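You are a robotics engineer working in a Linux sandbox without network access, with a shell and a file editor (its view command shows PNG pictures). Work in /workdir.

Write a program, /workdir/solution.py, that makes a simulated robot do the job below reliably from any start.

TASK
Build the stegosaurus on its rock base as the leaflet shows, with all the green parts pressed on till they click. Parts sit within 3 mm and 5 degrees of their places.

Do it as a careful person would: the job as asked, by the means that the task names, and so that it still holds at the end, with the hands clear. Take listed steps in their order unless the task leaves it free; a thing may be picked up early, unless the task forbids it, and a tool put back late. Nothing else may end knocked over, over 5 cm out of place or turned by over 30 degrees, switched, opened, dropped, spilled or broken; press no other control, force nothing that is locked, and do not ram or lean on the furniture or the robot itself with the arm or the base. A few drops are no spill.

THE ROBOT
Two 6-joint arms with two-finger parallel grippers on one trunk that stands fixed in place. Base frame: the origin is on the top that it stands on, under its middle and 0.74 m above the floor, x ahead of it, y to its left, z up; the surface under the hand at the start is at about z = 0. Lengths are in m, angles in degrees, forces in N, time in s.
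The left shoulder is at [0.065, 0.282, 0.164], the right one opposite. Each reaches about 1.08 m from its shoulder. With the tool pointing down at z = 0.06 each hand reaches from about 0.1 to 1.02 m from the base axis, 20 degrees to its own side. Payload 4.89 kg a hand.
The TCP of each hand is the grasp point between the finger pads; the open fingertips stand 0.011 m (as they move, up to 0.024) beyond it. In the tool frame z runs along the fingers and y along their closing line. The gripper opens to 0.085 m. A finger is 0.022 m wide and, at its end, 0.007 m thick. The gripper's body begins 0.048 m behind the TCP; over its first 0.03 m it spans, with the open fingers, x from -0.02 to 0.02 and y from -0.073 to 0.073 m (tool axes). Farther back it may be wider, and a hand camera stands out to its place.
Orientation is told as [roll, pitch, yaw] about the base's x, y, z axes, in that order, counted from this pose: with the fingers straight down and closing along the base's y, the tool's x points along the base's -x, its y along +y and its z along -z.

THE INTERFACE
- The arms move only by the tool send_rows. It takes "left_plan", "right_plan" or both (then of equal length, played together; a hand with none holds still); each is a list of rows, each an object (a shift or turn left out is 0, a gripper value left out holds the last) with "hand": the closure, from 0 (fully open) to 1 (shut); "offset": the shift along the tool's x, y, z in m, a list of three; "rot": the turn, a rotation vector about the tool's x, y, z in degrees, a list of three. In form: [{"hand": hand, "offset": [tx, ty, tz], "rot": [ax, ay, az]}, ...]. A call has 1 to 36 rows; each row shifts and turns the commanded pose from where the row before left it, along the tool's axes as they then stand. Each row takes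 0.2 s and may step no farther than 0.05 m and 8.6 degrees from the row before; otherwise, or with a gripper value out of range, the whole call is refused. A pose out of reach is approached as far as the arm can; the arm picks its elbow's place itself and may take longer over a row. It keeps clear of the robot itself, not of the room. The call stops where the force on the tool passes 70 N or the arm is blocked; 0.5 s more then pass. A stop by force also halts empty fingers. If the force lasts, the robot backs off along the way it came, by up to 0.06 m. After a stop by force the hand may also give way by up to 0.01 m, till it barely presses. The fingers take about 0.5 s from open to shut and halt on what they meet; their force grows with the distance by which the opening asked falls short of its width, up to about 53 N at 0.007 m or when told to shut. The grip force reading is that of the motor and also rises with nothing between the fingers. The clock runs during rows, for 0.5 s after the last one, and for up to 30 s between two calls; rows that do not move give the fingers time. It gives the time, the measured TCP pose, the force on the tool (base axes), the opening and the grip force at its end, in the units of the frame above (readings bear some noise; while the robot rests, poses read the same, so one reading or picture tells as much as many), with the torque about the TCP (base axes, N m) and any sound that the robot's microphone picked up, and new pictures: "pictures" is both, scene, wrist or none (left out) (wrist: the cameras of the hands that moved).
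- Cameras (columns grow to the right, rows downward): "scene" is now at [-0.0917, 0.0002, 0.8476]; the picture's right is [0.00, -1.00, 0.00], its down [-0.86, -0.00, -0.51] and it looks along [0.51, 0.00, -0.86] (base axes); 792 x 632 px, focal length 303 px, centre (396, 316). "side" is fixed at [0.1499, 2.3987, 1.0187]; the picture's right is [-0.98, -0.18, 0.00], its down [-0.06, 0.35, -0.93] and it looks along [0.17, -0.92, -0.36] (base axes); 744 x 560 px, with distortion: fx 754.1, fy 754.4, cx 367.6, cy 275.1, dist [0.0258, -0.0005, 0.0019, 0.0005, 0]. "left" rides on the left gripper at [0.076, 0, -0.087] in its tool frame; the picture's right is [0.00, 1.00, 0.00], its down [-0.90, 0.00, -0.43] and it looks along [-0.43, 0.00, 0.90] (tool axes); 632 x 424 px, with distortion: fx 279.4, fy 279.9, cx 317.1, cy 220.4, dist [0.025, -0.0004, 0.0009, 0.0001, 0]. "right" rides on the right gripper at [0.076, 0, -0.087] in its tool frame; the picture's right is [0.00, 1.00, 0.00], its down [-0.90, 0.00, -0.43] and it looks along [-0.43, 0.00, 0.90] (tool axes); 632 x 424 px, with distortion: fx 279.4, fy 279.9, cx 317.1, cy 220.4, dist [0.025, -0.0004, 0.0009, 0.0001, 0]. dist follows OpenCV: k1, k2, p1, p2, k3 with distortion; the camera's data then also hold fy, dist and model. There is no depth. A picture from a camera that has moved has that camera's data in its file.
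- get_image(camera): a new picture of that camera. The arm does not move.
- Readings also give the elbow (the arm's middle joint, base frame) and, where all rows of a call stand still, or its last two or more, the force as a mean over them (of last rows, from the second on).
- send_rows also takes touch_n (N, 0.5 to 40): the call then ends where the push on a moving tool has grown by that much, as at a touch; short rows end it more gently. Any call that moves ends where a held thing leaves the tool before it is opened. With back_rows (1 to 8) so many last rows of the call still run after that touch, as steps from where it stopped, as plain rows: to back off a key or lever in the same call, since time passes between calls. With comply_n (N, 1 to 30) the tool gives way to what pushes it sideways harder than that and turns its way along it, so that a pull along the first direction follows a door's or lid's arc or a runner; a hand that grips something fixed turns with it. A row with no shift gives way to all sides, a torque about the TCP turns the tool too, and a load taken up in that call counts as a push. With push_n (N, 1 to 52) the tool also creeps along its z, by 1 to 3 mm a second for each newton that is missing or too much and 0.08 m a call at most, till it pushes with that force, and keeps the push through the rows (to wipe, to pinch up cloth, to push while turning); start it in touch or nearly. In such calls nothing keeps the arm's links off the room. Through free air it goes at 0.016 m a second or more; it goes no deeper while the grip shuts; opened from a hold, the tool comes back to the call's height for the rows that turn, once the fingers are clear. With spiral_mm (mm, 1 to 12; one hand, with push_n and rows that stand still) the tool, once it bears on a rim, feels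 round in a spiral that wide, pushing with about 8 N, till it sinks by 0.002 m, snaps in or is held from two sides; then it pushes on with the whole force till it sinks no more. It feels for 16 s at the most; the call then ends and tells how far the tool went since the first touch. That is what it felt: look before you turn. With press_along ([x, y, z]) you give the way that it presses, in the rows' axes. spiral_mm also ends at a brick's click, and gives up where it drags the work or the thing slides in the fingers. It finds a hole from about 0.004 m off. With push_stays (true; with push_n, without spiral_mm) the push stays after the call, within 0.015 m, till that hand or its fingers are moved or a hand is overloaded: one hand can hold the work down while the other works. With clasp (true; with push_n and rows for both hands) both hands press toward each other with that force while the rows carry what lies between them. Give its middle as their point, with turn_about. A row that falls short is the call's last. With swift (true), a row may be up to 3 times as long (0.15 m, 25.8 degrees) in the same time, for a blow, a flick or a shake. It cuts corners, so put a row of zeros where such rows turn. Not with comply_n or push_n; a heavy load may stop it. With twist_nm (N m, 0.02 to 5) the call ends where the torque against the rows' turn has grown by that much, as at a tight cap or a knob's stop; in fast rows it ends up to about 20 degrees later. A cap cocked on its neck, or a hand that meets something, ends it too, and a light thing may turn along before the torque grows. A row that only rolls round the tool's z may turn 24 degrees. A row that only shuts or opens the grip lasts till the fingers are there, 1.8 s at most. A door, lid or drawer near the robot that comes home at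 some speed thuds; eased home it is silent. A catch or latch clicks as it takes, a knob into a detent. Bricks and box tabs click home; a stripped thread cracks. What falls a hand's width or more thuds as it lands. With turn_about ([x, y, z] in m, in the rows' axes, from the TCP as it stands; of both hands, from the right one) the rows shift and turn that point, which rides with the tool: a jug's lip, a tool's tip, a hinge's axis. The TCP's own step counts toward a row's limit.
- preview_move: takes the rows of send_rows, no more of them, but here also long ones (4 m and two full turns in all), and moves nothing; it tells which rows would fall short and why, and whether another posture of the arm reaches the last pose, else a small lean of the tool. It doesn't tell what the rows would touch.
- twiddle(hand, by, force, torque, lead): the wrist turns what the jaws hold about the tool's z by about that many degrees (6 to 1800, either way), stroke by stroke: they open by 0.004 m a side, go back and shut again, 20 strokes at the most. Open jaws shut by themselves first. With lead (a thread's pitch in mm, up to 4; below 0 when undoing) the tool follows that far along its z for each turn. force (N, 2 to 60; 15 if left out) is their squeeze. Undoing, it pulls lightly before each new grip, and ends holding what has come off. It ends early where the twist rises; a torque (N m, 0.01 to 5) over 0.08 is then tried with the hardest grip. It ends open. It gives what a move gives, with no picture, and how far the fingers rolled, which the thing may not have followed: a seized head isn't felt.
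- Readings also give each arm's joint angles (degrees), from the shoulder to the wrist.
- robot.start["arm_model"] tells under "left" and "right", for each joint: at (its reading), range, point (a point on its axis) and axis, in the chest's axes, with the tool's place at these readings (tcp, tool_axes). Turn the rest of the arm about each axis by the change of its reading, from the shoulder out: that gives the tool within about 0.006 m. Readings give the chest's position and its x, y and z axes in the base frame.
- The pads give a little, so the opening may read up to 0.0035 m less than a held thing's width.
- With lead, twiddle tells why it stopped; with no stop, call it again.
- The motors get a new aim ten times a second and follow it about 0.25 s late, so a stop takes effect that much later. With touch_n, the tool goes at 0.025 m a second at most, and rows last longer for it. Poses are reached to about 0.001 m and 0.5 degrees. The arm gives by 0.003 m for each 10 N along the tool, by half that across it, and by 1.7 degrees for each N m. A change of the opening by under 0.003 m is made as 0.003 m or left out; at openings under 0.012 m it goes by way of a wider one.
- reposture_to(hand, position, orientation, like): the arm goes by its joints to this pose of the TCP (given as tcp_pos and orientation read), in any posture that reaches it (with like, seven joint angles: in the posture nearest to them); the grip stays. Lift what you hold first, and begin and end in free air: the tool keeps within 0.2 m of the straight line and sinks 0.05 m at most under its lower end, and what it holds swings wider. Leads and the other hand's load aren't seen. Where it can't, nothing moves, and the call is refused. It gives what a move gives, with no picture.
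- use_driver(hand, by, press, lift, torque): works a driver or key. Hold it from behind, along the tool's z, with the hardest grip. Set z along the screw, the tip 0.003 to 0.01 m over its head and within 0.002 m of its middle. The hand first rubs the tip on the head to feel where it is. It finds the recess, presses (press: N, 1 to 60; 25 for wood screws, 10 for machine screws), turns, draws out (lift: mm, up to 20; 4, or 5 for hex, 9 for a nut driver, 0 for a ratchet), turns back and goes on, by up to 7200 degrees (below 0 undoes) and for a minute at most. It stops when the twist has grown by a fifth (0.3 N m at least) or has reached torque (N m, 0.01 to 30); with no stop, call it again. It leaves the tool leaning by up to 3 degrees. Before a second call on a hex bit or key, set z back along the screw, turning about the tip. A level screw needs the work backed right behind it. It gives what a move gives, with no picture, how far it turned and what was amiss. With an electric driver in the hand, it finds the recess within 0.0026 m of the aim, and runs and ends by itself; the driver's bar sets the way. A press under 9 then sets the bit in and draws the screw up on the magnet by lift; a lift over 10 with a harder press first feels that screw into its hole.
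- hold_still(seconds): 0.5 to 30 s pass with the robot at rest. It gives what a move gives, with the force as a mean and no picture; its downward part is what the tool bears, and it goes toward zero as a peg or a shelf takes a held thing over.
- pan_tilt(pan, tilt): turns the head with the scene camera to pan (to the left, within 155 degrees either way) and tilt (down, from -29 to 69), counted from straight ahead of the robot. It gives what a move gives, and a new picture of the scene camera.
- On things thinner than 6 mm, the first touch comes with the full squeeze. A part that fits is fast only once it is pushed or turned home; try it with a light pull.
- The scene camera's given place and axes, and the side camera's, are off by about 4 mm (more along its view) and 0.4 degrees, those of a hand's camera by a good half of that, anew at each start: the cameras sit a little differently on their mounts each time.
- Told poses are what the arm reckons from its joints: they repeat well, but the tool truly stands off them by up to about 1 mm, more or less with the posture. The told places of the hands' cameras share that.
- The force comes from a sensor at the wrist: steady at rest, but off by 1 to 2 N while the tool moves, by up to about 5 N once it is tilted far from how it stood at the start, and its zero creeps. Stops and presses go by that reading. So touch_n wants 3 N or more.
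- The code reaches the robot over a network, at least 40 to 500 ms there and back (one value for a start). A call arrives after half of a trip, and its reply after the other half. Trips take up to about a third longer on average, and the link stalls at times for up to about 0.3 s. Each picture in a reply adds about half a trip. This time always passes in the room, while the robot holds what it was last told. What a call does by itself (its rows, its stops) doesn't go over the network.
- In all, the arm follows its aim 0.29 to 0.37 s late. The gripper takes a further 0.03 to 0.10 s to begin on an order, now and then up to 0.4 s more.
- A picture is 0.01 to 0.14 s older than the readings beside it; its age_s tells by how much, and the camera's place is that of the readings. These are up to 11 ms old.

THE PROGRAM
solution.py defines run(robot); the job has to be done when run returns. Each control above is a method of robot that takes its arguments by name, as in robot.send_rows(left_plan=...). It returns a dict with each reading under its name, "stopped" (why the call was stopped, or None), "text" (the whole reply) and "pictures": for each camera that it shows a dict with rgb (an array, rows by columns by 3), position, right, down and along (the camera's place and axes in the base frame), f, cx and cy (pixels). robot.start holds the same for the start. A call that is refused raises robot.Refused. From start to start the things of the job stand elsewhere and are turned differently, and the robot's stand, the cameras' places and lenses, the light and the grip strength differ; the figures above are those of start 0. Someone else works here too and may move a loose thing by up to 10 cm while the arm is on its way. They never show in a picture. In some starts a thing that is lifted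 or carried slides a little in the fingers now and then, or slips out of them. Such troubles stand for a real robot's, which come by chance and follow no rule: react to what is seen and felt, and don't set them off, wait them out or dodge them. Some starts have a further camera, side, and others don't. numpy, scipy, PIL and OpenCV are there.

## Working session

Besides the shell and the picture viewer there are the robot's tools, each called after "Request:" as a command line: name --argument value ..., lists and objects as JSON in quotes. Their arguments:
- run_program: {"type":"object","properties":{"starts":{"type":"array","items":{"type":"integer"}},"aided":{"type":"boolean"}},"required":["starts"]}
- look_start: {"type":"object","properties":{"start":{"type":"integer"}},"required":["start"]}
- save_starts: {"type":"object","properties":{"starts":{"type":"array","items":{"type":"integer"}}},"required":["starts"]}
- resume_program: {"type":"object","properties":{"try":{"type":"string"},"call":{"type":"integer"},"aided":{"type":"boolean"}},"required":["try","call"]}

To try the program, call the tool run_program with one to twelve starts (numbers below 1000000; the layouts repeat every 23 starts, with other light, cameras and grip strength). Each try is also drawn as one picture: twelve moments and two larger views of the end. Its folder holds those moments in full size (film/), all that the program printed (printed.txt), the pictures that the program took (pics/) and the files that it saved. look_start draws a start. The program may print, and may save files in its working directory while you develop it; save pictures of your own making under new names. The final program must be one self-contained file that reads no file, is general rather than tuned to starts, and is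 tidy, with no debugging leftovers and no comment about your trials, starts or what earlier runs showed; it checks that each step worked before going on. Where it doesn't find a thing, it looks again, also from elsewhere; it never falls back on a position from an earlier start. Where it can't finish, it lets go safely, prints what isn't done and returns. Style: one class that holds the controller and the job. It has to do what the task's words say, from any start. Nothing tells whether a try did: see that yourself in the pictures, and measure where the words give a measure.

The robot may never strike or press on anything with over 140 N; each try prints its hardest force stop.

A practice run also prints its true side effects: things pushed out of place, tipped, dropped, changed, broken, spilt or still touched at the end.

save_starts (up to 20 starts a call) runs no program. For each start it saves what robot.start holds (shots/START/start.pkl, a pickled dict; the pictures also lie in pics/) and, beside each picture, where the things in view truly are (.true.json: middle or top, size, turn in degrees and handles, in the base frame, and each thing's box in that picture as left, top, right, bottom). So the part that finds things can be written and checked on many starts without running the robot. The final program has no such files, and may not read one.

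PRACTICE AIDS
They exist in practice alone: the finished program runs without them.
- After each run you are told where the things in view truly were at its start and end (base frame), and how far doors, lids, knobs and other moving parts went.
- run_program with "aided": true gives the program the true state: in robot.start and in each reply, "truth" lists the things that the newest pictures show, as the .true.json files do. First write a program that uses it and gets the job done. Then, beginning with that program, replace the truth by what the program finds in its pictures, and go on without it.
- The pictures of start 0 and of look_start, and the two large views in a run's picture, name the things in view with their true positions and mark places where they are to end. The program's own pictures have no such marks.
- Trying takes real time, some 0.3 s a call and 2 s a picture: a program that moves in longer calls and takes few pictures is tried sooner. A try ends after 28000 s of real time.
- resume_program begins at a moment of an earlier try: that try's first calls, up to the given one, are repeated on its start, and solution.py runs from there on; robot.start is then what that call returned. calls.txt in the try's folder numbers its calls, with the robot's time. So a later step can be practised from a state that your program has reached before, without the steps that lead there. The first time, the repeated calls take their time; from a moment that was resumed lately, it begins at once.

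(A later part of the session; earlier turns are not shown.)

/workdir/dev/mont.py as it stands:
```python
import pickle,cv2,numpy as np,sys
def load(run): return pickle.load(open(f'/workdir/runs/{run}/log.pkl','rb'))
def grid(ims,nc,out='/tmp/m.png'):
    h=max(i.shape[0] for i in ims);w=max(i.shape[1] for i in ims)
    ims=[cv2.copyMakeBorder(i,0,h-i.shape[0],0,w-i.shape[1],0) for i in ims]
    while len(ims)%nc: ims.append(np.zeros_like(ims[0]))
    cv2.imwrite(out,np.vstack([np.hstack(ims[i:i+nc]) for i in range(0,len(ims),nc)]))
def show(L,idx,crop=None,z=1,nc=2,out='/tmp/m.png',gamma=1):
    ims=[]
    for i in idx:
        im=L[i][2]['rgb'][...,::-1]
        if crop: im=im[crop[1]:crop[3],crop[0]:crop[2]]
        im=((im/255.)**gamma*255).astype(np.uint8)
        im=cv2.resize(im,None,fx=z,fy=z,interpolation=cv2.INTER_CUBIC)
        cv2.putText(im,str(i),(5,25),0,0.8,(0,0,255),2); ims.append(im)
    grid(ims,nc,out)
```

```bash
cd /workdir; sed -n 820,1190p dev/core.py
```

```text
                thing.pose = thing.pose @ frame(*change[:6])
                if calibrate:
                    self.mount_error[hand] = self.mount_error[hand] @ frame(*change[6:])
        return found / max(expected, 10)

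    def agreement(self, thing, view):
        """The share of a thing's edges that a view shows at about its pose."""
        pose = thing.pose
        share = self.fit(thing, [view], (0.3, 0.3, 0.3, 0.2, 0.2, 0.3), (2,))
        thing.pose = pose
        return share

    def fit_best(self, thing, views, spread, guesses, radii=(8, 4, 2), enough=1.0):
        """As fit, from each of some first guesses in turn until one is good enough."""
        results = []
        for thing.pose in guesses:
            results.append((self.fit(thing, views, spread, radii), thing.pose))
            if results[-1][0] > enough:
                break
        share, thing.pose = max(results, key=lambda result: result[0])
        return share

    def search(self, thing, views, spread):
        """As fit, for a thing that may stand some way off."""
        guesses = [thing.pose @ frame(x, y) for x, y in product((0, 5, -5), repeat=2)]
        return self.fit_best(thing, views, spread, guesses, enough=0.66)

    def fit_either_way(self, thing, views, spread):
        """As fit, for a thing that looks much the same from both ends."""
        turned = thing.pose @ frame(2 * KIT[thing.kind].middle[0], yaw=180)
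        return self.fit_best(thing, views, spread, (thing.pose, turned), (5, 3, 2))

    def fit_leg(self, leg, views):
        """As fit, for a leg whose kind and turn are not known yet."""
        x, y = leg.pose[:2, 3]
        results = []
        for leg.kind in ("thin leg", "thick leg"):
            for yaw in range(0, 180, 20):
                leg.pose = frame(x, y, yaw=yaw)
                results.append((self.fit(leg, views, (2, 2, 0.3, 0.2, 0.2, 8), (4, 2)), leg.kind, leg.pose))
        share, leg.kind, leg.pose = max(results, key=lambda result: result[0])
        return share

    def take_stock(self, view):
        """Notes the loose parts that a view shows standing on the table."""
        eye = view.camera[:3, 3]
        for kind, pose, _ in standing_parts(view):
            part = Record(kind=kind, pose=pose)
            if any(in_line(thing, eye, middle(part)) for thing in (self.leaflet, *self.built.values())):
                continue
            known = [thing for thing in self.loose if norm(middle(thing) - middle(part)) < 22]
            part.range = norm(middle(part) - eye)
            if any(thing.range < part.range and norm(middle(thing) - middle(part)) < 6 for thing in known):
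                continue
            for thing in known:
                self.forget(thing)
            part.share = self.fit_leg(part, [view]) if "leg" in kind else self.fit_either_way(part, [view], ON_TABLE)
            self.loose += [part] if part.share > 0.35 else known

    def take_rack_stock(self, view):
        """Notes which parts stand in the rack's slots."""
        self.loose = [thing for thing in self.loose if from_table(thing.kind)]
        masks = {kind: colour_mask(view, KIT[kind].colour) for kind in HAND if not from_table(kind)}
        found = []
        for place in RACK_SLOTS:
            parts = [Record(kind=kind, pose=self.rack.pose @ place, share=0, range=0) for kind in masks]
            for part in parts:
                drawn = silhouette(view, KIT[part.kind].solids, part.pose)
                if part.kind == "spike" or masks[part.kind][drawn].sum() > 0.4 * drawn.sum():
                    part.share = self.fit(part, [view], (0.5, 0.5, 0.3, 1, 1, 1), (3, 2))
            found.append(max(parts, key=lambda part: part.share))
        self.loose += [part for part in found if part.share > SEEN]

    def locate(self, thing, views):
        """Finds the base or the rack afresh, in the first of the views that shows it."""
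        xs, ys = (np.arange(*limits, 5) for limits in AREAS[thing.kind])
        for view in views:
            thing.pose = find_outline([view], thing.kind, xs, ys, range(0, KIT[thing.kind].period, 4))
            if thing.kind == "base":
                self.follow(thing)
            if self.fit_either_way(thing, [view], ROUGH) > SEEN or self.search(thing, [view], ROUGH) > SEEN:
                thing.pose = frame(z=-thing.pose[2, 3]) @ upright(thing.pose)
                return
        raise RuntimeError(f"the {thing.kind} is not to be seen")

    def follow(self, part):
        """Moves all that is built along with one part whose pose has been measured."""
        x, y, _, _, _, yaw = unframe(upright(part.pose) @ inv(part.place))
        for other in self.built.values():
            if other is not part:
                other.pose = frame(x, y, yaw=yaw) @ other.place

    def measure_model(self, name, views):
        """Fits a part of the model to the views; returns whether it was found about where it was."""
        part = self.built[name]
        before = part.pose
        if self.search(part, views, ON_MODEL) < SEEN:
            part.pose = before
            return False
        self.follow(part)
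        return True

    def find_model(self, hand):
        self.locate(self.built["base"], self.surveys(hand))
        self.follow(self.built["base"])

    # ------------------------------------------------------------ getting ready

    def find_leaflet(self):
        """Measures where the leaflet stands; returns each hand's view over the table."""
        self.move("left", pictures="scene")
        scene = self.view_of("scene")
        self.leaflet.pose = find_outline(
            [scene], "leaflet", np.arange(180, 420, 5), np.arange(-240, 241, 8), range(66, 116, 2))
        views = {hand: next(self.surveys(hand)) for hand in SIDE}
        x, y, _, _, _, yaw = unframe(self.leaflet.pose)
        self.leaflet.pose = find_outline([scene, *views.values()], "leaflet", x + np.arange(-12, 13, 2),
                                         y + np.arange(-90, 91, 3), yaw + np.arange(-3, 3.1, 0.5))
        return views

    def prepare(self):
        views = self.find_leaflet()
        self.leaflet.home = self.leaflet.pose
        self.rack = Record(kind="rack", pose=np.eye(4))
        self.built["base"] = Record(kind="base", pose=np.eye(4), place=np.eye(4))
        self.locate(self.rack, chain([views["left"]], self.surveys("left", 1)))
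        self.locate(self.built["base"], chain([views["right"]], self.surveys("right", 1)))
        for view in chain(views.values(), islice(self.surveys("right", 1), 1)):
            self.take_stock(view)
        self.make_room()
        for hand in ("right", "left"):
            self.park(OTHER[hand])
            self.calibrate(hand)

    def calibrate(self, hand):
        """Finds how the hand's camera truly sits, from views all round the base."""
        base = self.built["base"]
        for _ in range(3):
            x, y = base.pose[:2, 3]
            views, places = [], []
            for z, pitch, yaw in ((110, 0, 100), (75, -12, 35), (75, 12, -30), (75, -12, -90), (75, 0, -145)):
                goal = frame(x, y, z, pitch=pitch, yaw=SIDE[hand] * yaw) @ DOWN
                views.append(self.look(hand, *([goal] if views else self.route(hand, goal))))
                if self.search(base, views[-1:], ROUGH) < 0.4:
                    break
                places.append(base.pose[:3, 3])
            else:
                matrix = np.vstack([np.c_[np.eye(3, 2), -view.told[:3, :3]] for view in views])
                x, y, *shift = np.linalg.lstsq(matrix, np.concatenate(places), rcond=None)[0]
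                base.pose, self.mount_error[hand] = frame(x, y, yaw=unframe(base.pose)[5]), frame(*shift)
                self.fit(base, views, ON_TABLE, (4, 3, 2), calibrate=True)
                if all(self.agreement(base, view) > SEEN for view in views):
                    return
            self.mount_error[hand] = np.eye(4)
            self.find_model(hand)
        raise RuntimeError(f"the {hand} camera could not be calibrated")

    def working_poses(self):
        """(hand, pose) for the places that the job takes the hands to."""
        base = self.built["base"].pose
        spots = [(HAND[part.kind], *middle(part)[:2], 27) for part in self.loose]
        spots += [("left", *(self.rack.pose @ place)[:2, 3], 40) for place in RACK_SLOTS]
        for side in (1, -1):
            spots += [("right", *apply(base, (x, side * 40, z))) for x, z in ((45, 55), (-45, 55), (-144, 100))]
            spots += [("left", *apply(base, (x, side * 46, z))) for x, z in ((0, 45), (-111, 120), (175, 110))]
        holding = base @ frame(-144, 0, 79) @ head_grip(35) @ frame(z=-55)
        return [(hand, frame(x, y, z) @ DOWN) for hand, x, y, z in spots] + [("right", holding)]

    def better_place(self):
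        """Where to slide the leaflet's stand if it is in the way of an arm, else None."""
        spheres = np.vstack([arm_spheres(self.start, hand, pose) for hand, pose in self.working_poses()])
        here = self.leaflet.pose
        gap = leaflet_gap(here, spheres)
        if gap > 14:
            return None
        points = apply(inv(here), np.vstack([apply(thing.pose, KIT[thing.kind].points) for thing in self.things()]))
        options = []
        for along, back in product(range(-160, 161, 10), (0, 15, -15, 30, -30)):
            swept = faces([np.vstack([block(0, 90, 420, 180, -1, 60) + end for end in (0, (along, back, 0))])])
            room = min(leaflet_gap(here @ frame(along, back), spheres), 2 * outside(swept, points))
            options.append((min(room, 28) - 0.03 * np.hypot(along, back) - 0.05 * abs(back), room, along, back))
        _, room, along, back = max(options)
        return here @ frame(along, back) if room > gap + 8 else None

    def make_room(self):
        for _ in range(3):
            goal = self.better_place()
            if goal is None:
                return
            self.slide_leaflet(goal)

    def slide_leaflet(self, goal):
        """Takes the leaflet by its top edge and slides it, with its stand, to a pose."""
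        hand = "left" if (self.leaflet.pose + goal)[1, 3] < 0 else "right"
        side = SIDE[hand]
        for each in SIDE:
            self.park(each)
        for along, lean in ((110, 30), (150, 30), (110, 45), (180, 20), (180, 40)):
            grip = BOARD @ frame(side * along, 1.5, 300, pitch=side * lean) @ frame(yaw=90 - 90 * side) @ DOWN
            first, last = self.leaflet.pose @ grip, goal @ grip
            before, after = first @ frame(z=-70), last @ frame(z=-70)
            ahead = frame(420 - before[0, 3], z=30) @ before
            if self.reaches(hand, ahead, before, first, last, after):
                break
        else:
            raise RuntimeError("the leaflet is out of reach")
        self.move(hand, ahead, before, opening=60)
        if not self.move(hand, first, stride=10, touch_n=5):
            self.grip(hand, 0)
            self.move(hand, last, stride=6)
            self.leaflet.pose = goal
            self.grip(hand, 60)
        after = self.tool(hand) @ frame(z=-70)
        self.move(hand, after, frame(420 - after[0, 3], z=30) @ after)
        self.park(hand)
        self.find_leaflet()

    # ------------------------------------------------------------ taking a part

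    def find_on_table(self, hand, kind):
        """A standing part of a kind, and a view of it from close by."""
        last_seen = [thing for thing in self.loose if thing.kind == kind]
        for overview in chain([None], self.surveys(hand)):
            if overview:
                self.take_stock(overview)
            for _ in range(4):
                guesses = [thing for thing in self.loose if thing.kind == kind
                           or "leg" in kind and "leg" in thing.kind and thing.range > 300]
                if not guesses:
                    break
                guess = min(guesses, key=lambda thing: (thing.kind != kind, -thing.share))
                x, y, _ = middle(guess)
                yaw = (90 if KIT[kind].period == 180 else unframe(guess.pose)[5]) - KIT[kind].grip.turn
                view = self.look(hand, *self.route(hand, frame(max(x, 300), y, 120, yaw=yaw) @ DOWN), opening=STROKE)
                self.forget(guess)
                self.take_stock(view)
                for part in self.loose:
                    if part.kind == kind and part.share > SEEN and norm(middle(part) - middle(guess)) < 22:
                        return part, view
        self.stray = Record(kind=kind, pose=(last_seen + [self.built["base"]])[0].pose)
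        raise RuntimeError(f"no standing {kind} is to be seen")

    def find_in_rack(self, hand, kind):
        """A part of a kind in the rack, and a view of it."""
        for shift in (0, 40, -40):
            x, y, _, _, _, yaw = unframe(self.rack.pose @ frame(shift))
            goal = frame(x, y, 130, yaw=wrap(yaw - 90, 180)) @ DOWN
            view = self.look(hand, *self.route(hand, goal), opening=STROKE)
            if self.search(self.rack, [view], ON_TABLE) < 0.45:
                self.locate(self.rack, self.surveys(hand))
                continue
            self.take_rack_stock(view)
            parts = [part for part in self.loose if part.kind == kind]
            if parts:
                return max(parts, key=lambda part: part.share), view
        self.stray = Record(kind=kind, pose=self.rack.pose)
        raise RuntimeError(f"no {kind} is to be seen in the rack")

    def grasp(self, part, lean):
        """The tool's pose for taking a standing part."""
        grip = KIT[part.kind].grip
        x, y, z = apply(part.pose, (grip.x, 0, grip.tip + 11 * np.sin(np.radians(abs(lean)))))
        return frame(x, y, z, pitch=lean, yaw=unframe(part.pose)[5] - grip.turn) @ frame(z=reach(grip.width)) @ DOWN

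    def choose_grasp(self, hand, part, above):
        """The lean and opening with which the hand gets at a part best."""
        options = []
        for lean in (0, 15, -15, 30, -30):
            for margin in (14, 9):
                opening = KIT[part.kind].grip.width + margin
                gap = self.clearance(self.grasp(part, lean), opening, part)
                options.append((min(gap, 2) - 0.03 * abs(lean) + 0.02 * margin, lean, opening))
        for _, lean, opening in sorted(options, reverse=True):
            grasp = self.grasp(part, lean)
            if self.reaches(hand, above @ grasp, frame(-3, z=-3) @ grasp, frame(z=70) @ grasp):
                return lean, opening
        raise RuntimeError(f"the {part.kind} is out of reach")

    def take(self, step):
        hand, model = step.hand, KIT[step.kind]
        on_table = from_table(step.kind)
        if self.stray:
            part, view = self.stray, self.stray.view
        else:
            part, view = (self.find_on_table if on_table else self.find_in_rack)(hand, step.kind)
            if on_table and self.room(hand, self.grasp(part, 0)) < 5 and self.better_place() is not None:
                raise RuntimeError("the leaflet is in the way")
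        if model.period == 180 and (inv(part.pose) @ self.built["base"].pose)[0, 0] < 0:
            part.pose = part.pose @ frame(yaw=180)
        above = frame(z=model.corners[:, 2].max() - model.grip.tip + 10)
        lean, opening = self.choose_grasp(hand, part, above)
        goal = above @ self.grasp(part, lean)
        close = self.look(hand, *(self.route(hand, goal) if self.stray else [goal]), opening=opening)
        self.fit(part, [view, close], ON_TABLE if on_table else ON_MODEL, (3, 2))
        if self.agreement(part, close) < 0.4:
            self.forget(part)
            raise RuntimeError(f"the {step.kind} is no longer where it was")
        grasp = self.grasp(part, lean)
        self.move(hand, above @ grasp)
        self.pick_up(hand, part, grasp, model.grip.width)

    def close_on(self, hand, kind, grasp, width):
        """Feels forward to a grasp and shuts the fingers on a part."""
        start, opening = self.tool(hand), self.opening(hand)
        if not self.move(hand, grasp, stride=10, touch_n=6) or norm((self.tool(hand) - grasp)[:3, 3]) < 3:
            self.grip(hand, 0)
            if -4 < self.opening(hand) - width < 3:
                return
            self.grip(hand, opening)
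        self.move(hand, start, stride=10)
        raise RuntimeError(f"the fingers did not get hold of the {kind}")

    def pick_up(self, hand, part, grasp, width):
        self.close_on(hand, part.kind, grasp, width)
        self.forget(part)
        part.pose = inv(self.tool(hand)) @ part.pose
        self.held[hand], self.stray = part, None
        self.move(hand, frame(z=15) @ self.tool(hand), stride=6)

    # ------------------------------------------------------------ a part that went astray

    def unknown_blobs(self, view, kind):
        """(place, contour) of the patches of a kind's colour that no known thing accounts for."""
        model = KIT[kind]
        known = silhouette(view, gripper(self.opening(view.hand))[:-1], view.tool)
        for thing in self.things():
            other = KIT[thing.kind]
            if other.colour == model.colour and apply(inv(view.camera) @ thing.pose, other.corners)[:, 2].min() > 20:
                known |= silhouette(view, other.solids, thing.pose)
        mask = colour_mask(view, model.colour) & (1 - cv2.dilate(known.astype(np.uint8), np.ones((7, 7), np.uint8)))
        for operation, size in ((cv2.MORPH_OPEN, 3), (cv2.MORPH_CLOSE, 9)):
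            mask = cv2.morphologyEx(mask, operation, np.ones((size, size), np.uint8))
        for contour in cv2.findContours(mask, cv2.RETR_EXTERNAL, cv2.CHAIN_APPROX_SIMPLE)[0]:
            centre, radius = cv2.minEnclosingCircle(contour)
            spot = point_at(view, np.array(centre), 12)
            scale = apply(inv(view.camera), spot)[2] / view.focal[0]
            if (0.25 < radius * scale / model.radius < 2 and cv2.contourArea(contour) * scale ** 2 > 25
                    and 200 < spot[0] < 700 and -300 < SIDE[view.hand] * spot[1] < 650
                    and not in_line(self.leaflet, view.camera[:3, 3], spot)):
                yield spot, contour[:, 0].astype(float)

    def views_round(self, hand, spot):
        """Three views of a spot from all round, from as low as the hand and the arm can go."""
        for z in range(100, 301, 40):
            goals = [frame(max(spot[0], 310), spot[1], z, yaw=SIDE[hand] * yaw) @ DOWN for yaw in range(90, -131, -55)]
            if all(self.clearance(goal, STROKE) > 12 and self.room(hand, goal) > 5 for goal in goals):
                break
        return [self.look(hand, *self.route(hand, goal), opening=STROKE) for goal in goals[::2]]

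    def fit_stray(self, views, spot):
        """Finds how the stray part lies near a spot; returns the share of its edges that were found."""
        part, model = self.stray, KIT[self.stray.kind]
        planes, guesses = [], [part.pose]
        for view in views:
            blobs = [(norm((place - spot)[:2]), contour) for place, contour in self.unknown_blobs(view, part.kind)]
            distance, contour = min(blobs, key=lambda blob: blob[0], default=(np.inf, None))
            if distance < 45:
                planes.append(tangent_planes(view, contour))
        if len(planes) > 1:
            guesses += poses_between(model.corners, np.vstack(planes))
            if not from_table(part.kind):
                guesses += poses_between(model.corners[model.corners[:, 2] > 8], np.vstack(planes))
        free, pose = self.fit_best(part, views, ANYHOW, guesses, (6, 4, 2), 0.85), part.pose
        resting = self.fit_best(part, views, RESTING, [rested(part.kind, each) for each in [pose] + guesses],
                                (6, 4, 2), min(free, 0.85))
        if resting > free - 0.06 or apply(pose, model.corners)[:, 2].min() < -4:
            return resting
        part.pose = pose
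        return free

    def find_stray(self, hand):
```

```bash
cd /workdir; sed -n 1190,1560p dev/core.py; cat dev/tail.py dev/exp_whole.py dev/exp.py dev/exp_rec.py; cat /tmp/t_block.py
```

```text
    def find_stray(self, hand):
        """Looks for the stray part where it was last, then wherever its colour shows."""
        pose, last = self.stray.pose, middle(self.stray)
        spots, tried, overviews = [last], [], self.surveys(hand)
        while len(tried) < 14:
            spots = [spot for spot in spots if all(norm((spot - other)[:2]) > 25 for other in tried)]
            if spots:
                tried.append(min(spots, key=lambda spot: norm((spot - last)[:2])))
                views = self.views_round(hand, tried[-1])
                if self.fit_stray(views, tried[-1]) > SEEN:
                    self.stray.view = max(views, key=lambda view: self.agreement(self.stray, view))
                    return
                self.stray.pose = pose
            else:
                views = list(islice(overviews, 1))
                if not views:
                    break
            spots += [spot for view in views for spot, _ in self.unknown_blobs(view, self.stray.kind)]
        kind, self.stray = self.stray.kind, None
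        raise RuntimeError(f"the stray {kind} is not to be seen")

    def is_clear(self, model, pose, gap, *more):
        """Whether a shape at a pose keeps a gap to the things around it."""
        near = sorted((norm(middle(thing) - apply(pose, model.middle)) - KIT[thing.kind].radius, index, thing)
                      for index, thing in enumerate([*self.things(), self.leaflet, *more]))
        return all(gap_between(model, pose, KIT[thing.kind], thing.pose) > gap
                   for distance, _, thing in near if distance < model.radius + gap)

    def taking_grips(self, kind, tool, width):
        """The grasps, relative to a part, with which the other hand can take it from a tool that holds it."""
        grasps = (frame(z=rise) @ self.grasp(Record(kind=kind, pose=np.eye(4)), lean) @ frame(yaw=flip)
                  for rise, lean, flip in product((0, 5), (0, 20, -20, 35, -35), (0, 180)))
        taker, giver = hand_shape(KIT[kind].grip.width + 10), hand_shape(width + 8)
        return (grasp for grasp in grasps
                if grasp[:3, 2] @ tool[:3, 2] > -0.45 and gap_between(taker, grasp, giver, tool) > 1.5)

    def choose_pinch(self, hand, part):
        """A pinch from which the part can be stood up, else one to hand it over, else any that moves it."""
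        options = sorted(pinches(part), key=lambda option: -option[0])
        for suits in (can_stand, lambda *hold: next(self.taking_grips(part.kind, *hold), None) is not None, None):
            for _, tool, width in options:
                opened, model = tool @ frame(z=reach(width) - reach(width + 8)), hand_shape(width + 8)
                if (apply(opened, model.corners)[:, 2].min() > -0.5
                        and (suits is None or suits(inv(part.pose) @ tool, width))
                        and self.is_clear(model, opened, 0, part) and self.room(hand, tool) > 3
                        and self.reaches(hand, *self.route(hand, tool @ frame(z=-50)), tool)):
                    return tool, width
        raise RuntimeError(f"the fingers cannot get at the {part.kind}")

    def hand_over(self, giver, grasps):
        """Passes the held part to the other hand, the two tools leaning towards each other."""
        taker, part = OTHER[giver], self.held[giver]
        width, hold = KIT[part.kind].grip.width, inv(part.pose)
        for (x, swivel), grasp in product(((560, 0), (560, 30), (560, -30), (480, 0), (620, 0)), grasps):
            up, left = -unit(hold[:3, 2] + grasp[:3, 2]), SIDE[giver] * unit(grasp[:3, 2] - hold[:3, 2])
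            axes = frame(*KIT[part.kind].middle)
            axes[:3, :3] = np.c_[np.cross(left, up), left, up]
            place = frame(x, 0, 215, yaw=swivel) @ inv(axes)
            goals = {giver: place @ hold, taker: place @ grasp}
            if all(self.room(hand, goal) > 5 and self.is_clear(hand_shape(width + 10), goal, 8)
                   and self.reaches(hand, *self.route(hand, goal @ frame(z=-70)), goal)
                   for hand, goal in goals.items()):
                break
        else:
            raise RuntimeError(f"the hands cannot meet to pass the {part.kind}")
        self.move(giver, *self.route(giver, goals[giver]))
        pose = self.tool(giver) @ part.pose
        self.move(taker, *self.route(taker, pose @ grasp @ frame(z=-70)), opening=width + 10)
        self.close_on(taker, part.kind, pose @ grasp, width)
        part.pose = inv(self.tool(taker)) @ self.tool(giver) @ part.pose
        self.held[giver], self.held[taker] = None, part
        self.grip(giver, self.opening(giver) + 8)
        self.move(giver, self.tool(giver) @ frame(z=-70), stride=12)
        self.park(giver, wide=True)

    def free_spots(self):
        """Places on the table, the roomiest first."""
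        spots = np.array(list(product(range(350, 621, 30), range(-420, 421, 30))))
        free = np.full(len(spots), 100.0)
        for thing in self.things() + [self.leaflet]:
            sides = ConvexHull(apply(thing.pose, KIT[thing.kind].corners)[:, :2]).equations
            free = np.minimum(free, (spots @ sides[:, :2].T + sides[:, 2]).max(1))
        return spots[np.argsort(0.1 * abs(spots - (480, 0)).sum(1) - free)]

    def set_down(self, hand):
        """Puts the held part on a free spot of the table, upright if the grip allows it."""
        part, width = self.held[hand], round(self.opening(hand))
        model = KIT[part.kind]
        stance = np.eye(4) if can_stand(inv(part.pose), width) else DOWN @ part.pose
        stance = frame(*-apply(stance, model.middle)[:2], -apply(stance, model.corners)[:, 2].min()) @ stance
        for (x, y), yaw in product(self.free_spots(), (90, -90, 0, 180)):
            place = frame(x, y, yaw=yaw) @ stance
            goal = place @ inv(part.pose)
            if (self.is_clear(model, place, 15) and self.is_clear(hand_shape(width + 10), goal, 10)
                    and self.room(hand, goal) > 5 and self.room(HAND[part.kind], frame(x, y, 30) @ DOWN) > 5
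                    and self.reaches(hand, *self.route(hand, frame(z=20) @ goal), frame(z=-12) @ goal)):
                break
        else:
            raise RuntimeError(f"there is no free spot for the {part.kind}")
        self.move(hand, *self.route(hand, frame(z=20) @ goal))
        self.move(hand, frame(z=-12) @ goal, stride=3, touch_n=4)
        self.push(hand, 1, 1.4)
        self.lose(hand)
        self.grip(hand, width + 10)
        self.move(hand, self.tool(hand) @ frame(z=-45), stride=12)

    def stand_up(self, hand):
        """Sees to it that the stray part stands upright where the hand can take it."""
        for _ in range(5):
            self.park(OTHER[hand], wide=True)
            self.find_stray(hand)
            part = self.stray
            if part.pose[2, 2] > 0.998 and self.is_clear(
                    hand_shape(KIT[part.kind].grip.width + 9), self.grasp(part, 0), 0.5):
                part.pose = upright(part.pose)
                return
            tool, width = self.choose_pinch(hand, part)
            self.move(hand, *self.route(hand, tool @ frame(z=-50)), opening=width + 8)
            self.pick_up(hand, part, tool, width)
            hold = inv(part.pose)
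            grasps = [] if can_stand(hold, width) else list(self.taking_grips(part.kind, hold, width))
            if grasps:
                self.hand_over(hand, grasps)
            self.set_down(OTHER[hand] if grasps else hand)
        raise RuntimeError(f"the {self.stray.kind} will not stand")

    # ------------------------------------------------------------ holding the model

    def give_aid(self, hand, aid):
        """Has the hand hold the model as a step needs it, or wait aside."""
        if self.aid[hand] != aid:
            self.withdraw(hand)
        if aid is None:
            self.park(hand)
        elif self.aid[hand] is None:
            self.park(OTHER[hand])
            (self.hold_head if aid == "head" else self.hold_down)(hand, aid)

    def approach_model(self, hand, name, pose, opening):
        """Brings the hand to a pose relative to a part of the model, and measures that part from there."""
        for _ in range(3):
            view = self.look(hand, *self.route(hand, self.built[name].pose @ pose), opening=opening)
            if self.measure_model(name, [view]):
                return upright(self.built[name].pose)
            self.find_model(hand)
        raise RuntimeError(f"the {name} is not to be seen on the model")

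    def hold_down(self, hand, force):
        side = SIDE[hand]
        spot = frame(side * 40, 0, 31, pitch=side * 15) @ frame(z=reach(0) + 4, yaw=90 + 90 * side) @ DOWN
        back = self.approach_model(hand, "back", frame(z=45) @ spot, 0)
        self.aid[hand] = force
        self.move(hand, back @ spot, stride=15)
        self.push(hand, 8, 2)
        if abs((self.tool(hand) - back @ spot)[2, 3] + 5) > 4:
            raise RuntimeError("the fingers missed the model's back")
        self.push(hand, force, 1.6, push_stays=True)

    def hold_head(self, hand, aid):
        neck = self.approach_model(hand, "neck", frame(-73, 0, 70) @ frame(pitch=-20) @ DOWN, 45)
        head = neck @ inv(self.built["neck"].place) @ self.built["head"].place
        for lean in (50, 45, 40, 35, 30):
            flatter = head @ head_grip(lean + 4)
            if self.room(hand, flatter @ frame(z=-55)) > 5 and self.reaches(hand, flatter @ frame(z=-55), flatter):
                break
        grip = head @ head_grip(lean)
        self.aid[hand] = aid
        self.move(hand, grip @ frame(z=-55))
        self.move(hand, grip, stride=10, touch_n=5)
        self.grip(hand, 0)
        if abs(self.opening(hand) - KIT["head"].grip.width) > 4:
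            raise RuntimeError("the fingers missed the model's head")

    def withdraw(self, hand):
        if self.aid[hand] == "head":
            self.grip(hand, 45)
            self.move(hand, self.tool(hand) @ frame(z=-60), stride=15)
        elif self.aid[hand]:
            self.move(hand, frame(z=55) @ self.tool(hand), stride=6)
        self.aid[hand] = None

    # ------------------------------------------------------------ fitting a part

    def measure_load(self, hand, views, doubtful):
        """Finds how the part sits in the fingers, where it may have slid."""
        part = self.held[hand]
        gripped = part.pose
        share, fitted = self.fit(part, views, IN_HAND), part.pose
        # Too little of a thin part shows between the fingers to search widely without cause.
        if share < 0.6 and (doubtful or from_table(part.kind)):
            guesses = [frame(x, 0, z + 15, pitch=pitch) @ frame(z=-15) @ gripped
                       for pitch, x, z in product((0, 12, -12, 24, -24), (0, 6, -6), (0, 6, -4, 12))]
            if self.fit_best(part, views, SLID, guesses, enough=0.75) < max(0.6, share + 0.15):
                part.pose = fitted

    def aim(self, step, doubtful):
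        """Measures the held part and its seat from both sides; returns the seat's pose."""
        hand, part, parent = step.hand, self.held[step.hand], self.built[step.parent]
        for _ in range(3):
            seat = upright(parent.pose @ step.seat)
            spots = [seat @ frame(y=side * 40) @ inv(part.pose) for side in (1, -1)]
            spots.sort(key=lambda spot: norm((spot - self.tool(hand))[:2, 3]))
            lift = frame(z=self.flying_height(hand, *spots) - spots[0][2, 3])
            views = [self.look(hand, *self.route(hand, lift @ spots[0])), self.look(hand, lift @ spots[1])]
            self.measure_load(hand, views, doubtful)
            if self.measure_model(step.parent, views):
                seat = upright(parent.pose @ step.seat)
                self.move(hand, lift @ seat @ inv(part.pose))
                return seat
            if self.aid[OTHER[hand]] is None:
                self.find_model(hand)
        raise RuntimeError(f"the {step.parent} is not to be seen on the model")

    def insert(self, hand, seat, depth, spiral):
        """Lowers the held part onto its seat and feels it in; returns whether it went in."""
        part = self.held[hand]

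        def gap():
            return (self.tool(hand) @ part.pose - seat)[2, 3]

        self.move(hand, frame(z=depth + 2.5) @ seat @ inv(part.pose), stride=12, still=1, touch_n=5)
        self.push(hand, 6, 0.4 * depth + 0.4)
        touch = gap()
        if touch < -4:
            raise RuntimeError(f"the {part.kind} met no seat")
        if 2.8 < touch < depth - 2.8:
            self.push(hand, 9, 1.6)
        found = gap() <= 2.8 or self.push(hand, 8, 0.6, spiral_mm=spiral)
        if found and KIT[part.kind].colour == "green":
            if not self.clicked:
                self.push(hand, 26 if gap() <= 2.8 else 18, 2)
            return self.clicked or gap() < max(touch - 1, depth - 1.5)
        if found and gap() > 2.5:
            self.push(hand, 9, 1.6)
        if found and gap() < max(depth - 4, touch - depth + 2.5):
            return True
        if touch > depth + 1.5:
            part.pose = frame(z=touch - depth) @ part.pose
        return False

    def press_home(self, step, shift):
        """Presses a green part from above with shut fingers until it clicks."""
        hand, part, model = step.hand, self.built[step.name], KIT[step.kind]
        height = model.corners[:, 2].max() + reach(0)
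        top = part.pose @ frame(model.grip.x + shift, 0, height, yaw=-model.grip.turn) @ DOWN
        self.rise(hand, top[2, 3] + 15 - self.tool(hand)[2, 3])
        self.move(hand, frame(z=15) @ top, opening=0, still=3)
        self.move(hand, frame(z=8) @ top)
        self.push(hand, 8, 2.4)
        if -4 < (self.tool(hand) - top)[2, 3] < 7:
            for force in (30, 40, 51):
                if not self.clicked:
                    self.push(hand, force, 1.8)
        self.push(hand, 1, 1.6)

    def inspect(self, step):
        """Looks whether a part sits on its seat."""
        hand, part, parent = step.hand, self.built[step.name], self.built[step.parent]
        self.rise(hand, self.flying_height(hand, self.tool(hand), self.tool(hand)) - self.tool(hand)[2, 3])
        over = self.tool(hand)
        for side in (1, -1):
            view = self.look(hand, frame(*parent.pose[:3, 1] * side * 40) @ over)
            if self.measure_model(step.parent, [view]):
                share = self.fit(part, [view], ON_MODEL)
                error = unframe(inv(parent.pose @ step.seat) @ part.pose)
                self.follow(parent)
                if share > 0.4 and norm(error[:3]) < 3 and norm(error[3:]) < 5:
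                    return True
        return False

    def attach(self, step):
        hand, model = step.hand, KIT[step.kind]
        part, green = self.held[hand], model.colour == "green"
        self.clicked = False
        for spiral in (3, 5):
            seat = self.aim(step, spiral > 3)
            fitted = self.insert(hand, seat, step.depth, spiral)
            self.push(hand, 1, 1.4)
            if fitted:
                break
            self.rise(hand, step.depth + 8)
        else:
            raise RuntimeError(f"the {step.name} does not go in")
        self.held[hand], self.built[step.name] = None, part
        part.pose, part.place = seat, self.built[step.parent].place @ step.seat
        self.grip(hand, model.grip.width + 9)
        for shift in (0, 4, -4):
            if green and not self.clicked:
                self.press_home(step, shift)
            seated = self.inspect(step)
            if seated and (self.clicked or not green):
                return
        if not seated:
            raise RuntimeError(f"the {step.name} is not on its seat")
        self.silent.append(step.name)

    # ------------------------------------------------------------ the whole job

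    def stand_down(self):
        """Frees both hands and takes them out of the way."""
        for hand in SIDE:
            self.withdraw(hand)
        for hand in sorted(SIDE, key=lambda hand: -SIDE[hand] * self.tool(hand)[1, 3]):
            self.rise(hand, 20)
            self.park(hand, wide=True)
        for hand in SIDE:
            if self.held[hand]:
                self.set_down(hand)
                self.park(hand, wide=True)

    def do(self, step):
        for attempt in range(7):
            try:
                if attempt:
                    self.stand_down()
                    self.make_room()
                if self.stray:
                    self.stand_up(step.hand)
                    self.take(step)
                self.withdraw(step.hand)
                self.give_aid(OTHER[step.hand], step.aid)
                if not self.held[step.hand]:
                    self.take(step)
                return self.attach(step)
            except RuntimeError as trouble:
                print(f"{step.name}, attempt {attempt + 1}: {trouble}")
                self.stray = self.built.pop(step.name, self.stray)
        raise RuntimeError(f"the {step.name} could not be fitted")

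    def tidy(self):
        """Takes the hands clear and sees that the leaflet stands where it stood."""
        self.stand_down()
        self.find_leaflet()
        for _ in range(3):
            error = unframe(inv(self.leaflet.home) @ self.leaflet.pose)
            if norm(error[:2]) < 20 and abs(error[5]) < 6:
                return
            self.slide_leaflet(self.leaflet.home)

    def build(self):
        self.prepare()
        for each in STEPS:
            self.do(each)

    def run(self):
        for task in (self.build, self.tidy):
            try:
                task()
            except (RuntimeError, self.robot.Refused) as trouble:
                print(f"Stopped: {trouble}")
        missing = [each.name for each in STEPS if each.name not in self.built]
        for fault, names in (("Not fitted", missing), ("Not heard to click", self.silent)):
            if names:
                print(f"{fault}: {', '.join(names)}")
        if not missing + self.silent:
            print("The stegosaurus is built.")


def run(robot):
    Builder(robot).run()


import pickle, time, warnings
np.set_printoptions(suppress=True,precision=2,linewidth=170)
class Rec:
    def __init__(s,r,n=0): s._r=r; s.n=n; s.start=r.start; s.Refused=r.Refused
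    def __getattr__(s,k):
        f=getattr(s._r,k)
        def g(**a):
            s.n+=1; return f(**a)
        return g
class Dev(Builder):
    quiet=0; seat=np.eye(4)
    def say(s,*a): print('[%d %.0f]'%(s.robot.n,s.reply['time']),*a)
    def fit(s,thing,views,spread,radii=(5,3,2),calibrate=False):
        p0=thing.pose; r=super().fit(thing,views,spread,radii,calibrate)
        if not s.quiet and spread[0]!=.5 and spread[3]<8: s.say('  fit',thing.kind,'held' if thing is s.held[views[0].hand] else 'agree' if spread[0]==.3 else '','%.2f'%r,unframe(thing.pose),'d',unframe(inv(p0)@thing.pose),unframe(s.mount_error[views[0].hand]) if calibrate else '')
        return r
    def fit_best(s,thing,views,spread,*a,**k):
        q=s.quiet; s.quiet=1; p0=thing.pose; r=super().fit_best(thing,views,spread,*a,**k); s.quiet=q
        if not q: s.say('  best',thing.kind,'held' if thing is s.held[views[0].hand] else '','%.2f'%r,unframe(thing.pose),'d',unframe(inv(p0)@thing.pose))
        return r
    def take_stock(s,v):
        s.quiet=1; super().take_stock(v); s.quiet=0
        s.say('  stock','; '.join('%s %s %.2f r%d'%(t.kind,unframe(t.pose)[[0,1,5]].round(),t.share,t.range) for t in s.loose))
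    def send(s,hand,rows,**o):
        try: return super().send(hand,rows,**o)
        finally:
            extra=[l for l in s.reply['text'].split('\n') if not l.startswith(('stops so far','left_','right_','time','chest','head pan','left joints','right joints'))]
            if extra: s.say('  TEXT',hand,' | '.join(extra))
    def push(s,hand,force,seconds,**o):
        r=super().push(hand,force,seconds,**o)
        d=unframe(inv(s.seat)@s.tool(hand)@s.held[hand].pose) if s.held[hand] else unframe(s.tool(hand)@DOWN)
        s.say('  ','spiral' if 'spiral_mm' in o else 'push',hand,force,d,'F',s.reply[hand+'_wrist_force'],'open %.1f'%s.opening(hand)); return r
    def insert(s,hand,seat,*a): s.seat=seat; return super().insert(hand,seat,*a)
    def choose_grasp(s,*a):
        r=super().choose_grasp(*a); s.say('  grasp',r,'gap %.1f'%s.clearance(s.grasp(a[1],r[0]),r[1],a[1])); return r
    def choose_pinch(s,hand,part):
        r=super().choose_pinch(hand,part); s.say('  PINCH',unframe(part.pose),'tool',unframe(r[0]@DOWN),r[1],'hold',unframe(inv(part.pose)@r[0]@DOWN)); return r
    def fit_stray(s,v,spot):
        s.quiet=1; r=super().fit_stray(v,spot); s.quiet=0; s.say('  STRAY',s.stray.kind,spot,'%.2f'%r,unframe(s.stray.pose)); return r
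    def hand_over(s,*a): s.say('  HANDOVER'); super().hand_over(*a); s.say('  handed')
    def set_down(s,h): s.say('  SETDOWN',h); super().set_down(h); s.say('  set',unframe(s.stray.pose))
    def stand_up(s,h): s.save('stand_%d'%s.robot.n); s.say('  STANDUP'); super().stand_up(h)
    def close_on(s,h,kind,g,w):
        try: super().close_on(h,kind,g,w)
        finally: s.say('  closed',h,'w',w,'open %.1f'%s.opening(h),'off',unframe(inv(g)@s.tool(h)))
    def slide_leaflet(s,g): s.say('SLIDE',unframe(s.leaflet.pose),unframe(g)); super().slide_leaflet(g)
    def view_of(s,name):
        v=super().view_of(name)
        pickle.dump(({k:x for k,x in s.reply.items() if k!='pictures'},s.reply['pictures'][name]),open('v%03d_%s.pkl'%(s.robot.n,name),'wb'))
        return v
    def do(s,st):
        s.save(st.name); s.say('=====',st.name); super().do(st)
    def save(s,name):
        d={k:v for k,v in vars(s).items() if k not in('robot','reply')}; d['start']={k:v for k,v in s.start.items() if k!='pictures'}
        pickle.dump((d,s.robot.n),open(name.replace(' ','_')+'.pkl','wb'))
    @classmethod
    def resume(c,robot,f):
        s=c.__new__(c); d,n=pickle.load(open('/workdir/runs/'+f+'.pkl','rb')); vars(s).update(d); s.robot=Rec(robot,n); s.reply=robot.start; return s
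import builtins
_log=open('log.txt','w')
def print(*a):
    builtins.print(*a,file=_log,flush=True)
    if not str(a[0]).startswith('['): builtins.print(*a)
def run(robot):
    t=time.time(); b=Dev(Rec(robot)); b.run(); print('real %.0f s'%(time.time()-t))
import builtins
_log=open('log.txt','w')
def print(*a):
    builtins.print(*a,file=_log,flush=True)
    if not str(a[0]).startswith('['): builtins.print(*a)
def run(robot):
    b=Dev.resume(robot,'028_start3/head'); st=STEPS[9]; h='right'
    b.withdraw(h); b.give_aid('left',50); b.take(st); b.clicked=False
    seat=b.aim(st,False); b.seat=seat; part=b.held[h]
    def show(tag): print(tag,unframe(inv(seat)@b.tool(h)@part.pose),b.reply['right_wrist_force'],b.reply['right_ft_torque'],'open %.2f'%b.opening(h),b.reply['right_grasp_force'],b.clicked,b.robot.n)
    b.move(h,frame(z=8.5)@seat@inv(part.pose),stride=12,still=1,touch_n=5); show('above')
    for f in (2,6): b.push(h,f,2.8); show('p%d'%f)
    b.push(h,8,.6,spiral_mm=3); show('spiral')
    b.push(h,18,2); show('p18'); b.push(h,1,1.4); show('p1'); b.push(h,18,2); show('p18')
    for name,row in (('yaw',dict(rot=[0,0,1.5])),('pitch',dict(rot=[0,1.2,0])),('roll',dict(rot=[1.2,0,0])),('x',dict(offset=[.001,0,0])),('y',dict(offset=[0,.001,0]))):
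        neg={k:[-x for x in v] for k,v in row.items()}
        if b.clicked: break
        b.send(h,[dict(r) for r in (row,{},neg,neg,{},row)*2]+[{},{}],push_n=18,turn_about=(part.pose[:3,3]/1000).tolist(),pictures='wrist'); b.view_of(h); show(name)
    b.push(h,1,1.4); show('p1')
    for k in range(6):
        if b.clicked: break
        b.move(h,frame(z=-(6 if k==0 else 2))@b.tool(h),stride=1,still=3,pictures='wrist') if k==0 else b.send(h,[dict(offset=[0,0,.001])]*2+[{},{},{}],pictures='wrist')
        b.view_of(h); show('pos%d'%k)
    b.push(h,1,1.4); show('p1')
import builtins
_log=open('log.txt','w')
def print(*a):
    builtins.print(*a,file=_log,flush=True)
    if not str(a[0]).startswith('['): builtins.print(*a)
class Drop(Dev):
    def take(s,st):
        super().take(st)
        if st.name in s.drops:
            s.drops.remove(st.name); h=st.hand; p=s.held[h]; rng=s.rng
            T=s.tool(h); low=apply(T@p.pose,KIT[p.kind].corners)[:,2].min()
            H=rng.uniform(30,60); T=frame(z=H-low)@T; s.move(h,T)
            if rng.random()<.7:
                c=frame(*T[:3,3]); T2=frame(z=20)@c@frame(roll=rng.choice([-35,35]),pitch=rng.uniform(-10,25))@inv(c)@T
                if s.reaches(h,T2): s.move(h,frame(z=20)@T,T2); T=T2
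            s.lose(h); s.move(h,opening=KIT[p.kind].grip.width+8,still=5); s.say('DROP',st.name,H)
            raise RuntimeError('forced drop')
def run(robot):
    t=time.time(); b=Drop(Rec(robot)); k=int(robot.start['left_tcp_pos'][0]*1e4); b.rng=np.random.default_rng(k)
    b.drops=[x.name for x in STEPS if b.rng.random()<.45]; print('drops',b.drops)
    b.run(); print('real %.0f s'%(time.time()-t))
import sys; sys.path.insert(0,'/workdir/dev')
from off import *
import glob
for n in range(23):
    things={}
    for f in glob.glob('shots/%d/pics/*.true.json'%n):
        for t in json.load(open(f))['things']: things[(t['name'],tuple(t['centre']))]=t
    b=state('028_start6/plaque'); b.rack=None; b.loose=[]; b.leaflet.pose=frame(0,0,yaw=90)
    for t in things.values():
        c=1000*np.array(t['centre']); nm=t['name']
        if nm=='rock base': base=frame(c[0],c[1],yaw=t['yaw'])
        k=nm.replace(' back','').replace('tail ','')
        if k.endswith('plate') or k=='spike': b.loose.append(Record(kind=k,pose=frame(c[0],c[1],5.4,yaw=t['yaw'])))
    b.built={'base':Record(kind='base',pose=base,place=np.eye(4))}
    for s in STEPS:
        pl=b.built[s.parent].place@s.seat; b.built[s.name]=Record(kind=s.kind,place=pl,pose=base@pl)
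    full=dict(b.built); out=[]
    for p in b.loose:
        last=max(i for i,s in enumerate(STEPS) if s.kind==p.kind); b.built={k:v for k,v in full.items() if k=='base' or k in [s.name for s in STEPS[:last]]}
        g=[min(b.clearance(frame(z=z)@b.grasp(p,l),14,p) for z in (0,20,40,60)) for l in (0,15,-15,30,-30)]
        if g[0]<4: out.append('%s(%d,%d) %s'%(p.kind[:3],*p.pose[:2,3],np.round(g).astype(int)))
    print(n,unframe(base)[[0,1,5]],len(b.loose),' '.join(out),flush=True)
```

```bash
cd /workdir; python3 /tmp/t_block.py; cat dev/off.py; cat dev/mk.sh dev/show.sh; ls runs/028_start6 | head -50
```

```text
0 [516. -71.  69.] 9 
1 [472. -59.  72.] 9 
2 [472. -62.  68.] 9 
3 [531. -68.  97.] 9 ora(476,117) [-17 -15 -17 -12 -18] yel(546,152) [ -1 -11  11 -18  10] yel(487,165) [ -1 -16   6 -18   8]
4 [530. -67. 117.] 9 
5 [485. -60. 118.] 9 
6 [496.  -1.  81.] 9 ora(546,184) [-17 -17 -17 -19 -13]
7 [501. -64.  71.] 9 
8 [457. -31. 103.] 9 
9 [457. -16.  67.] 9 ora(516,176) [-18 -18 -12 -18  -3]
10 [482. -61.  69.] 9 
11 [480. -34.  77.] 9 
12 [471. -81. 101.] 9 
13 [448. -28. 120.] 9 
14 [498. -42.  88.] 9 ora(512,142) [-13 -14 -11 -14  -9] yel(518,191) [  4  -9   8 -12  11]
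15 [510. -15.  64.] 9 
16 [456. -39.  57.] 9 
17 [501. -64. 107.] 9 ora(466,138) [-17 -16  -6 -18   2]
18 [477. -41. 107.] 9 
19 [505. -43.  58.] 9 
20 [513. -71.  57.] 9 
21 [465. -49. 114.] 9 
22 [452. -21. 108.] 9 
# offline helpers
import sys,json,pickle,time; sys.path.insert(0,'/workdir/dev'); sys.path.insert(0,'/workdir')
from core import *
from mont import grid
np.set_printoptions(suppress=True,precision=2,linewidth=170)
def pic(run,n):
    j=json.load(open(f'/workdir/runs/{run}/pics/{n}.json'));j['rgb']=cv2.imread(f'/workdir/runs/{run}/pics/{n}.png')[...,::-1];return j
def state(f):
    b=Builder.__new__(Builder);vars(b).update(pickle.load(open(f'/workdir/runs/{f}.pkl','rb'))[0]);return b
def view(b,h,P,opening=85):
    u=unframe(camera_pose(P)@inv(b.mount[h])@DOWN);b.reply={'pictures':{h:P},h+'_opening':opening/1000,h+'_tcp_pos':u[:3]/1000,h+'_orientation':u[3:]};return b.view_of(h)
def draw(b,v,thing,size=420,gamma=.7):
    pose=v.tool@thing.pose if thing is b.held[v.hand] else thing.pose;m=KIT[thing.kind]
    ix=visible_edges(v,thing.kind,pose,b.blockers(v,thing,pose))[0];al=pixels(v,apply(pose,m.corners));al=np.clip(al,0,[632,424])
    c=(al.min(0)+al.max(0))/2;z=min(7,size/(np.ptp(al,axis=0).max()+16));A=np.array([[z,0,size/2-z*c[0]],[0,z,size/2-z*c[1]]])
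    im=cv2.warpAffine(((np.clip(v.image[...,::-1],0,255)/255.)**gamma*255).astype(np.uint8),A,(size,size),flags=cv2.INTER_CUBIC)
    if len(ix):
        at=pixels(v,apply(pose,m.points[ix]));along=unit(pixels(v,apply(pose,m.points[ix]+.1*m.along[ix]))-at);q,n,w=find_edges(v,at,along,2);r=((at-q)*n).sum(1)
        for p,r,w in zip(at,r,w): cv2.circle(im,tuple(((A@[*p,1])*16).astype(int)),16,(255,0,0) if w<.15 else (255,255,255) if abs(r)<.6 else (0,0,255),-1,cv2.LINE_AA,4)
    return im
def rv(b,run,n,h=None):
    import glob
    f=glob.glob('/workdir/runs/%s/v%03d_%s.pkl'%(run,n,h or '*'))[0];h=f.split('_')[-1][:-4]
    r,P=pickle.load(open(f,'rb'));r['pictures']={h:P};b.reply=r;return b.view_of(h)
cd /workdir; cat dev/core.py dev/tail.py dev/exp.py > solution.py; python3 -c "import solution"
# usage: show.sh run [from-pattern]
awk -v p="$2" 'p==""||$0~p{f=1} f' /workdir/runs/$1/log.txt | grep -v "STATE${3:+\|$3}" | sed 's/ M \[.*\]//; s/; the commanded pose.*//; s/  */ /g' | cut -c1-190
back.pkl
belly.pkl
calls.txt
film
film.png
first_front_leg.pkl
first_hind_leg.pkl
front_orange_plate.pkl
head.pkl
hind_orange_plate.pkl
log.txt
neck.pkl
pics
plaque.pkl
printed.txt
red_plate.pkl
second_front_leg.pkl
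second_hind_leg.pkl
solution.py
tail.pkl
v001_scene.pkl
v003_left.pkl
v005_right.pkl
v007_right.pkl
v023_scene.pkl
v025_left.pkl
v027_right.pkl
v031_right.pkl
v032_right.pkl
v033_right.pkl
v034_right.pkl
v035_right.pkl
v039_left.pkl
v040_left.pkl
v041_left.pkl
v042_left.pkl
v043_left.pkl
v045_left.pkl
v047_left.pkl
v053_left.pkl
v054_left.pkl
v061_left.pkl
v065_right.pkl
v067_right.pkl
v073_right.pkl
v074_right.pkl
v082_right.pkl
v084_right.pkl
v086_right.pkl
v092_right.pkl
```

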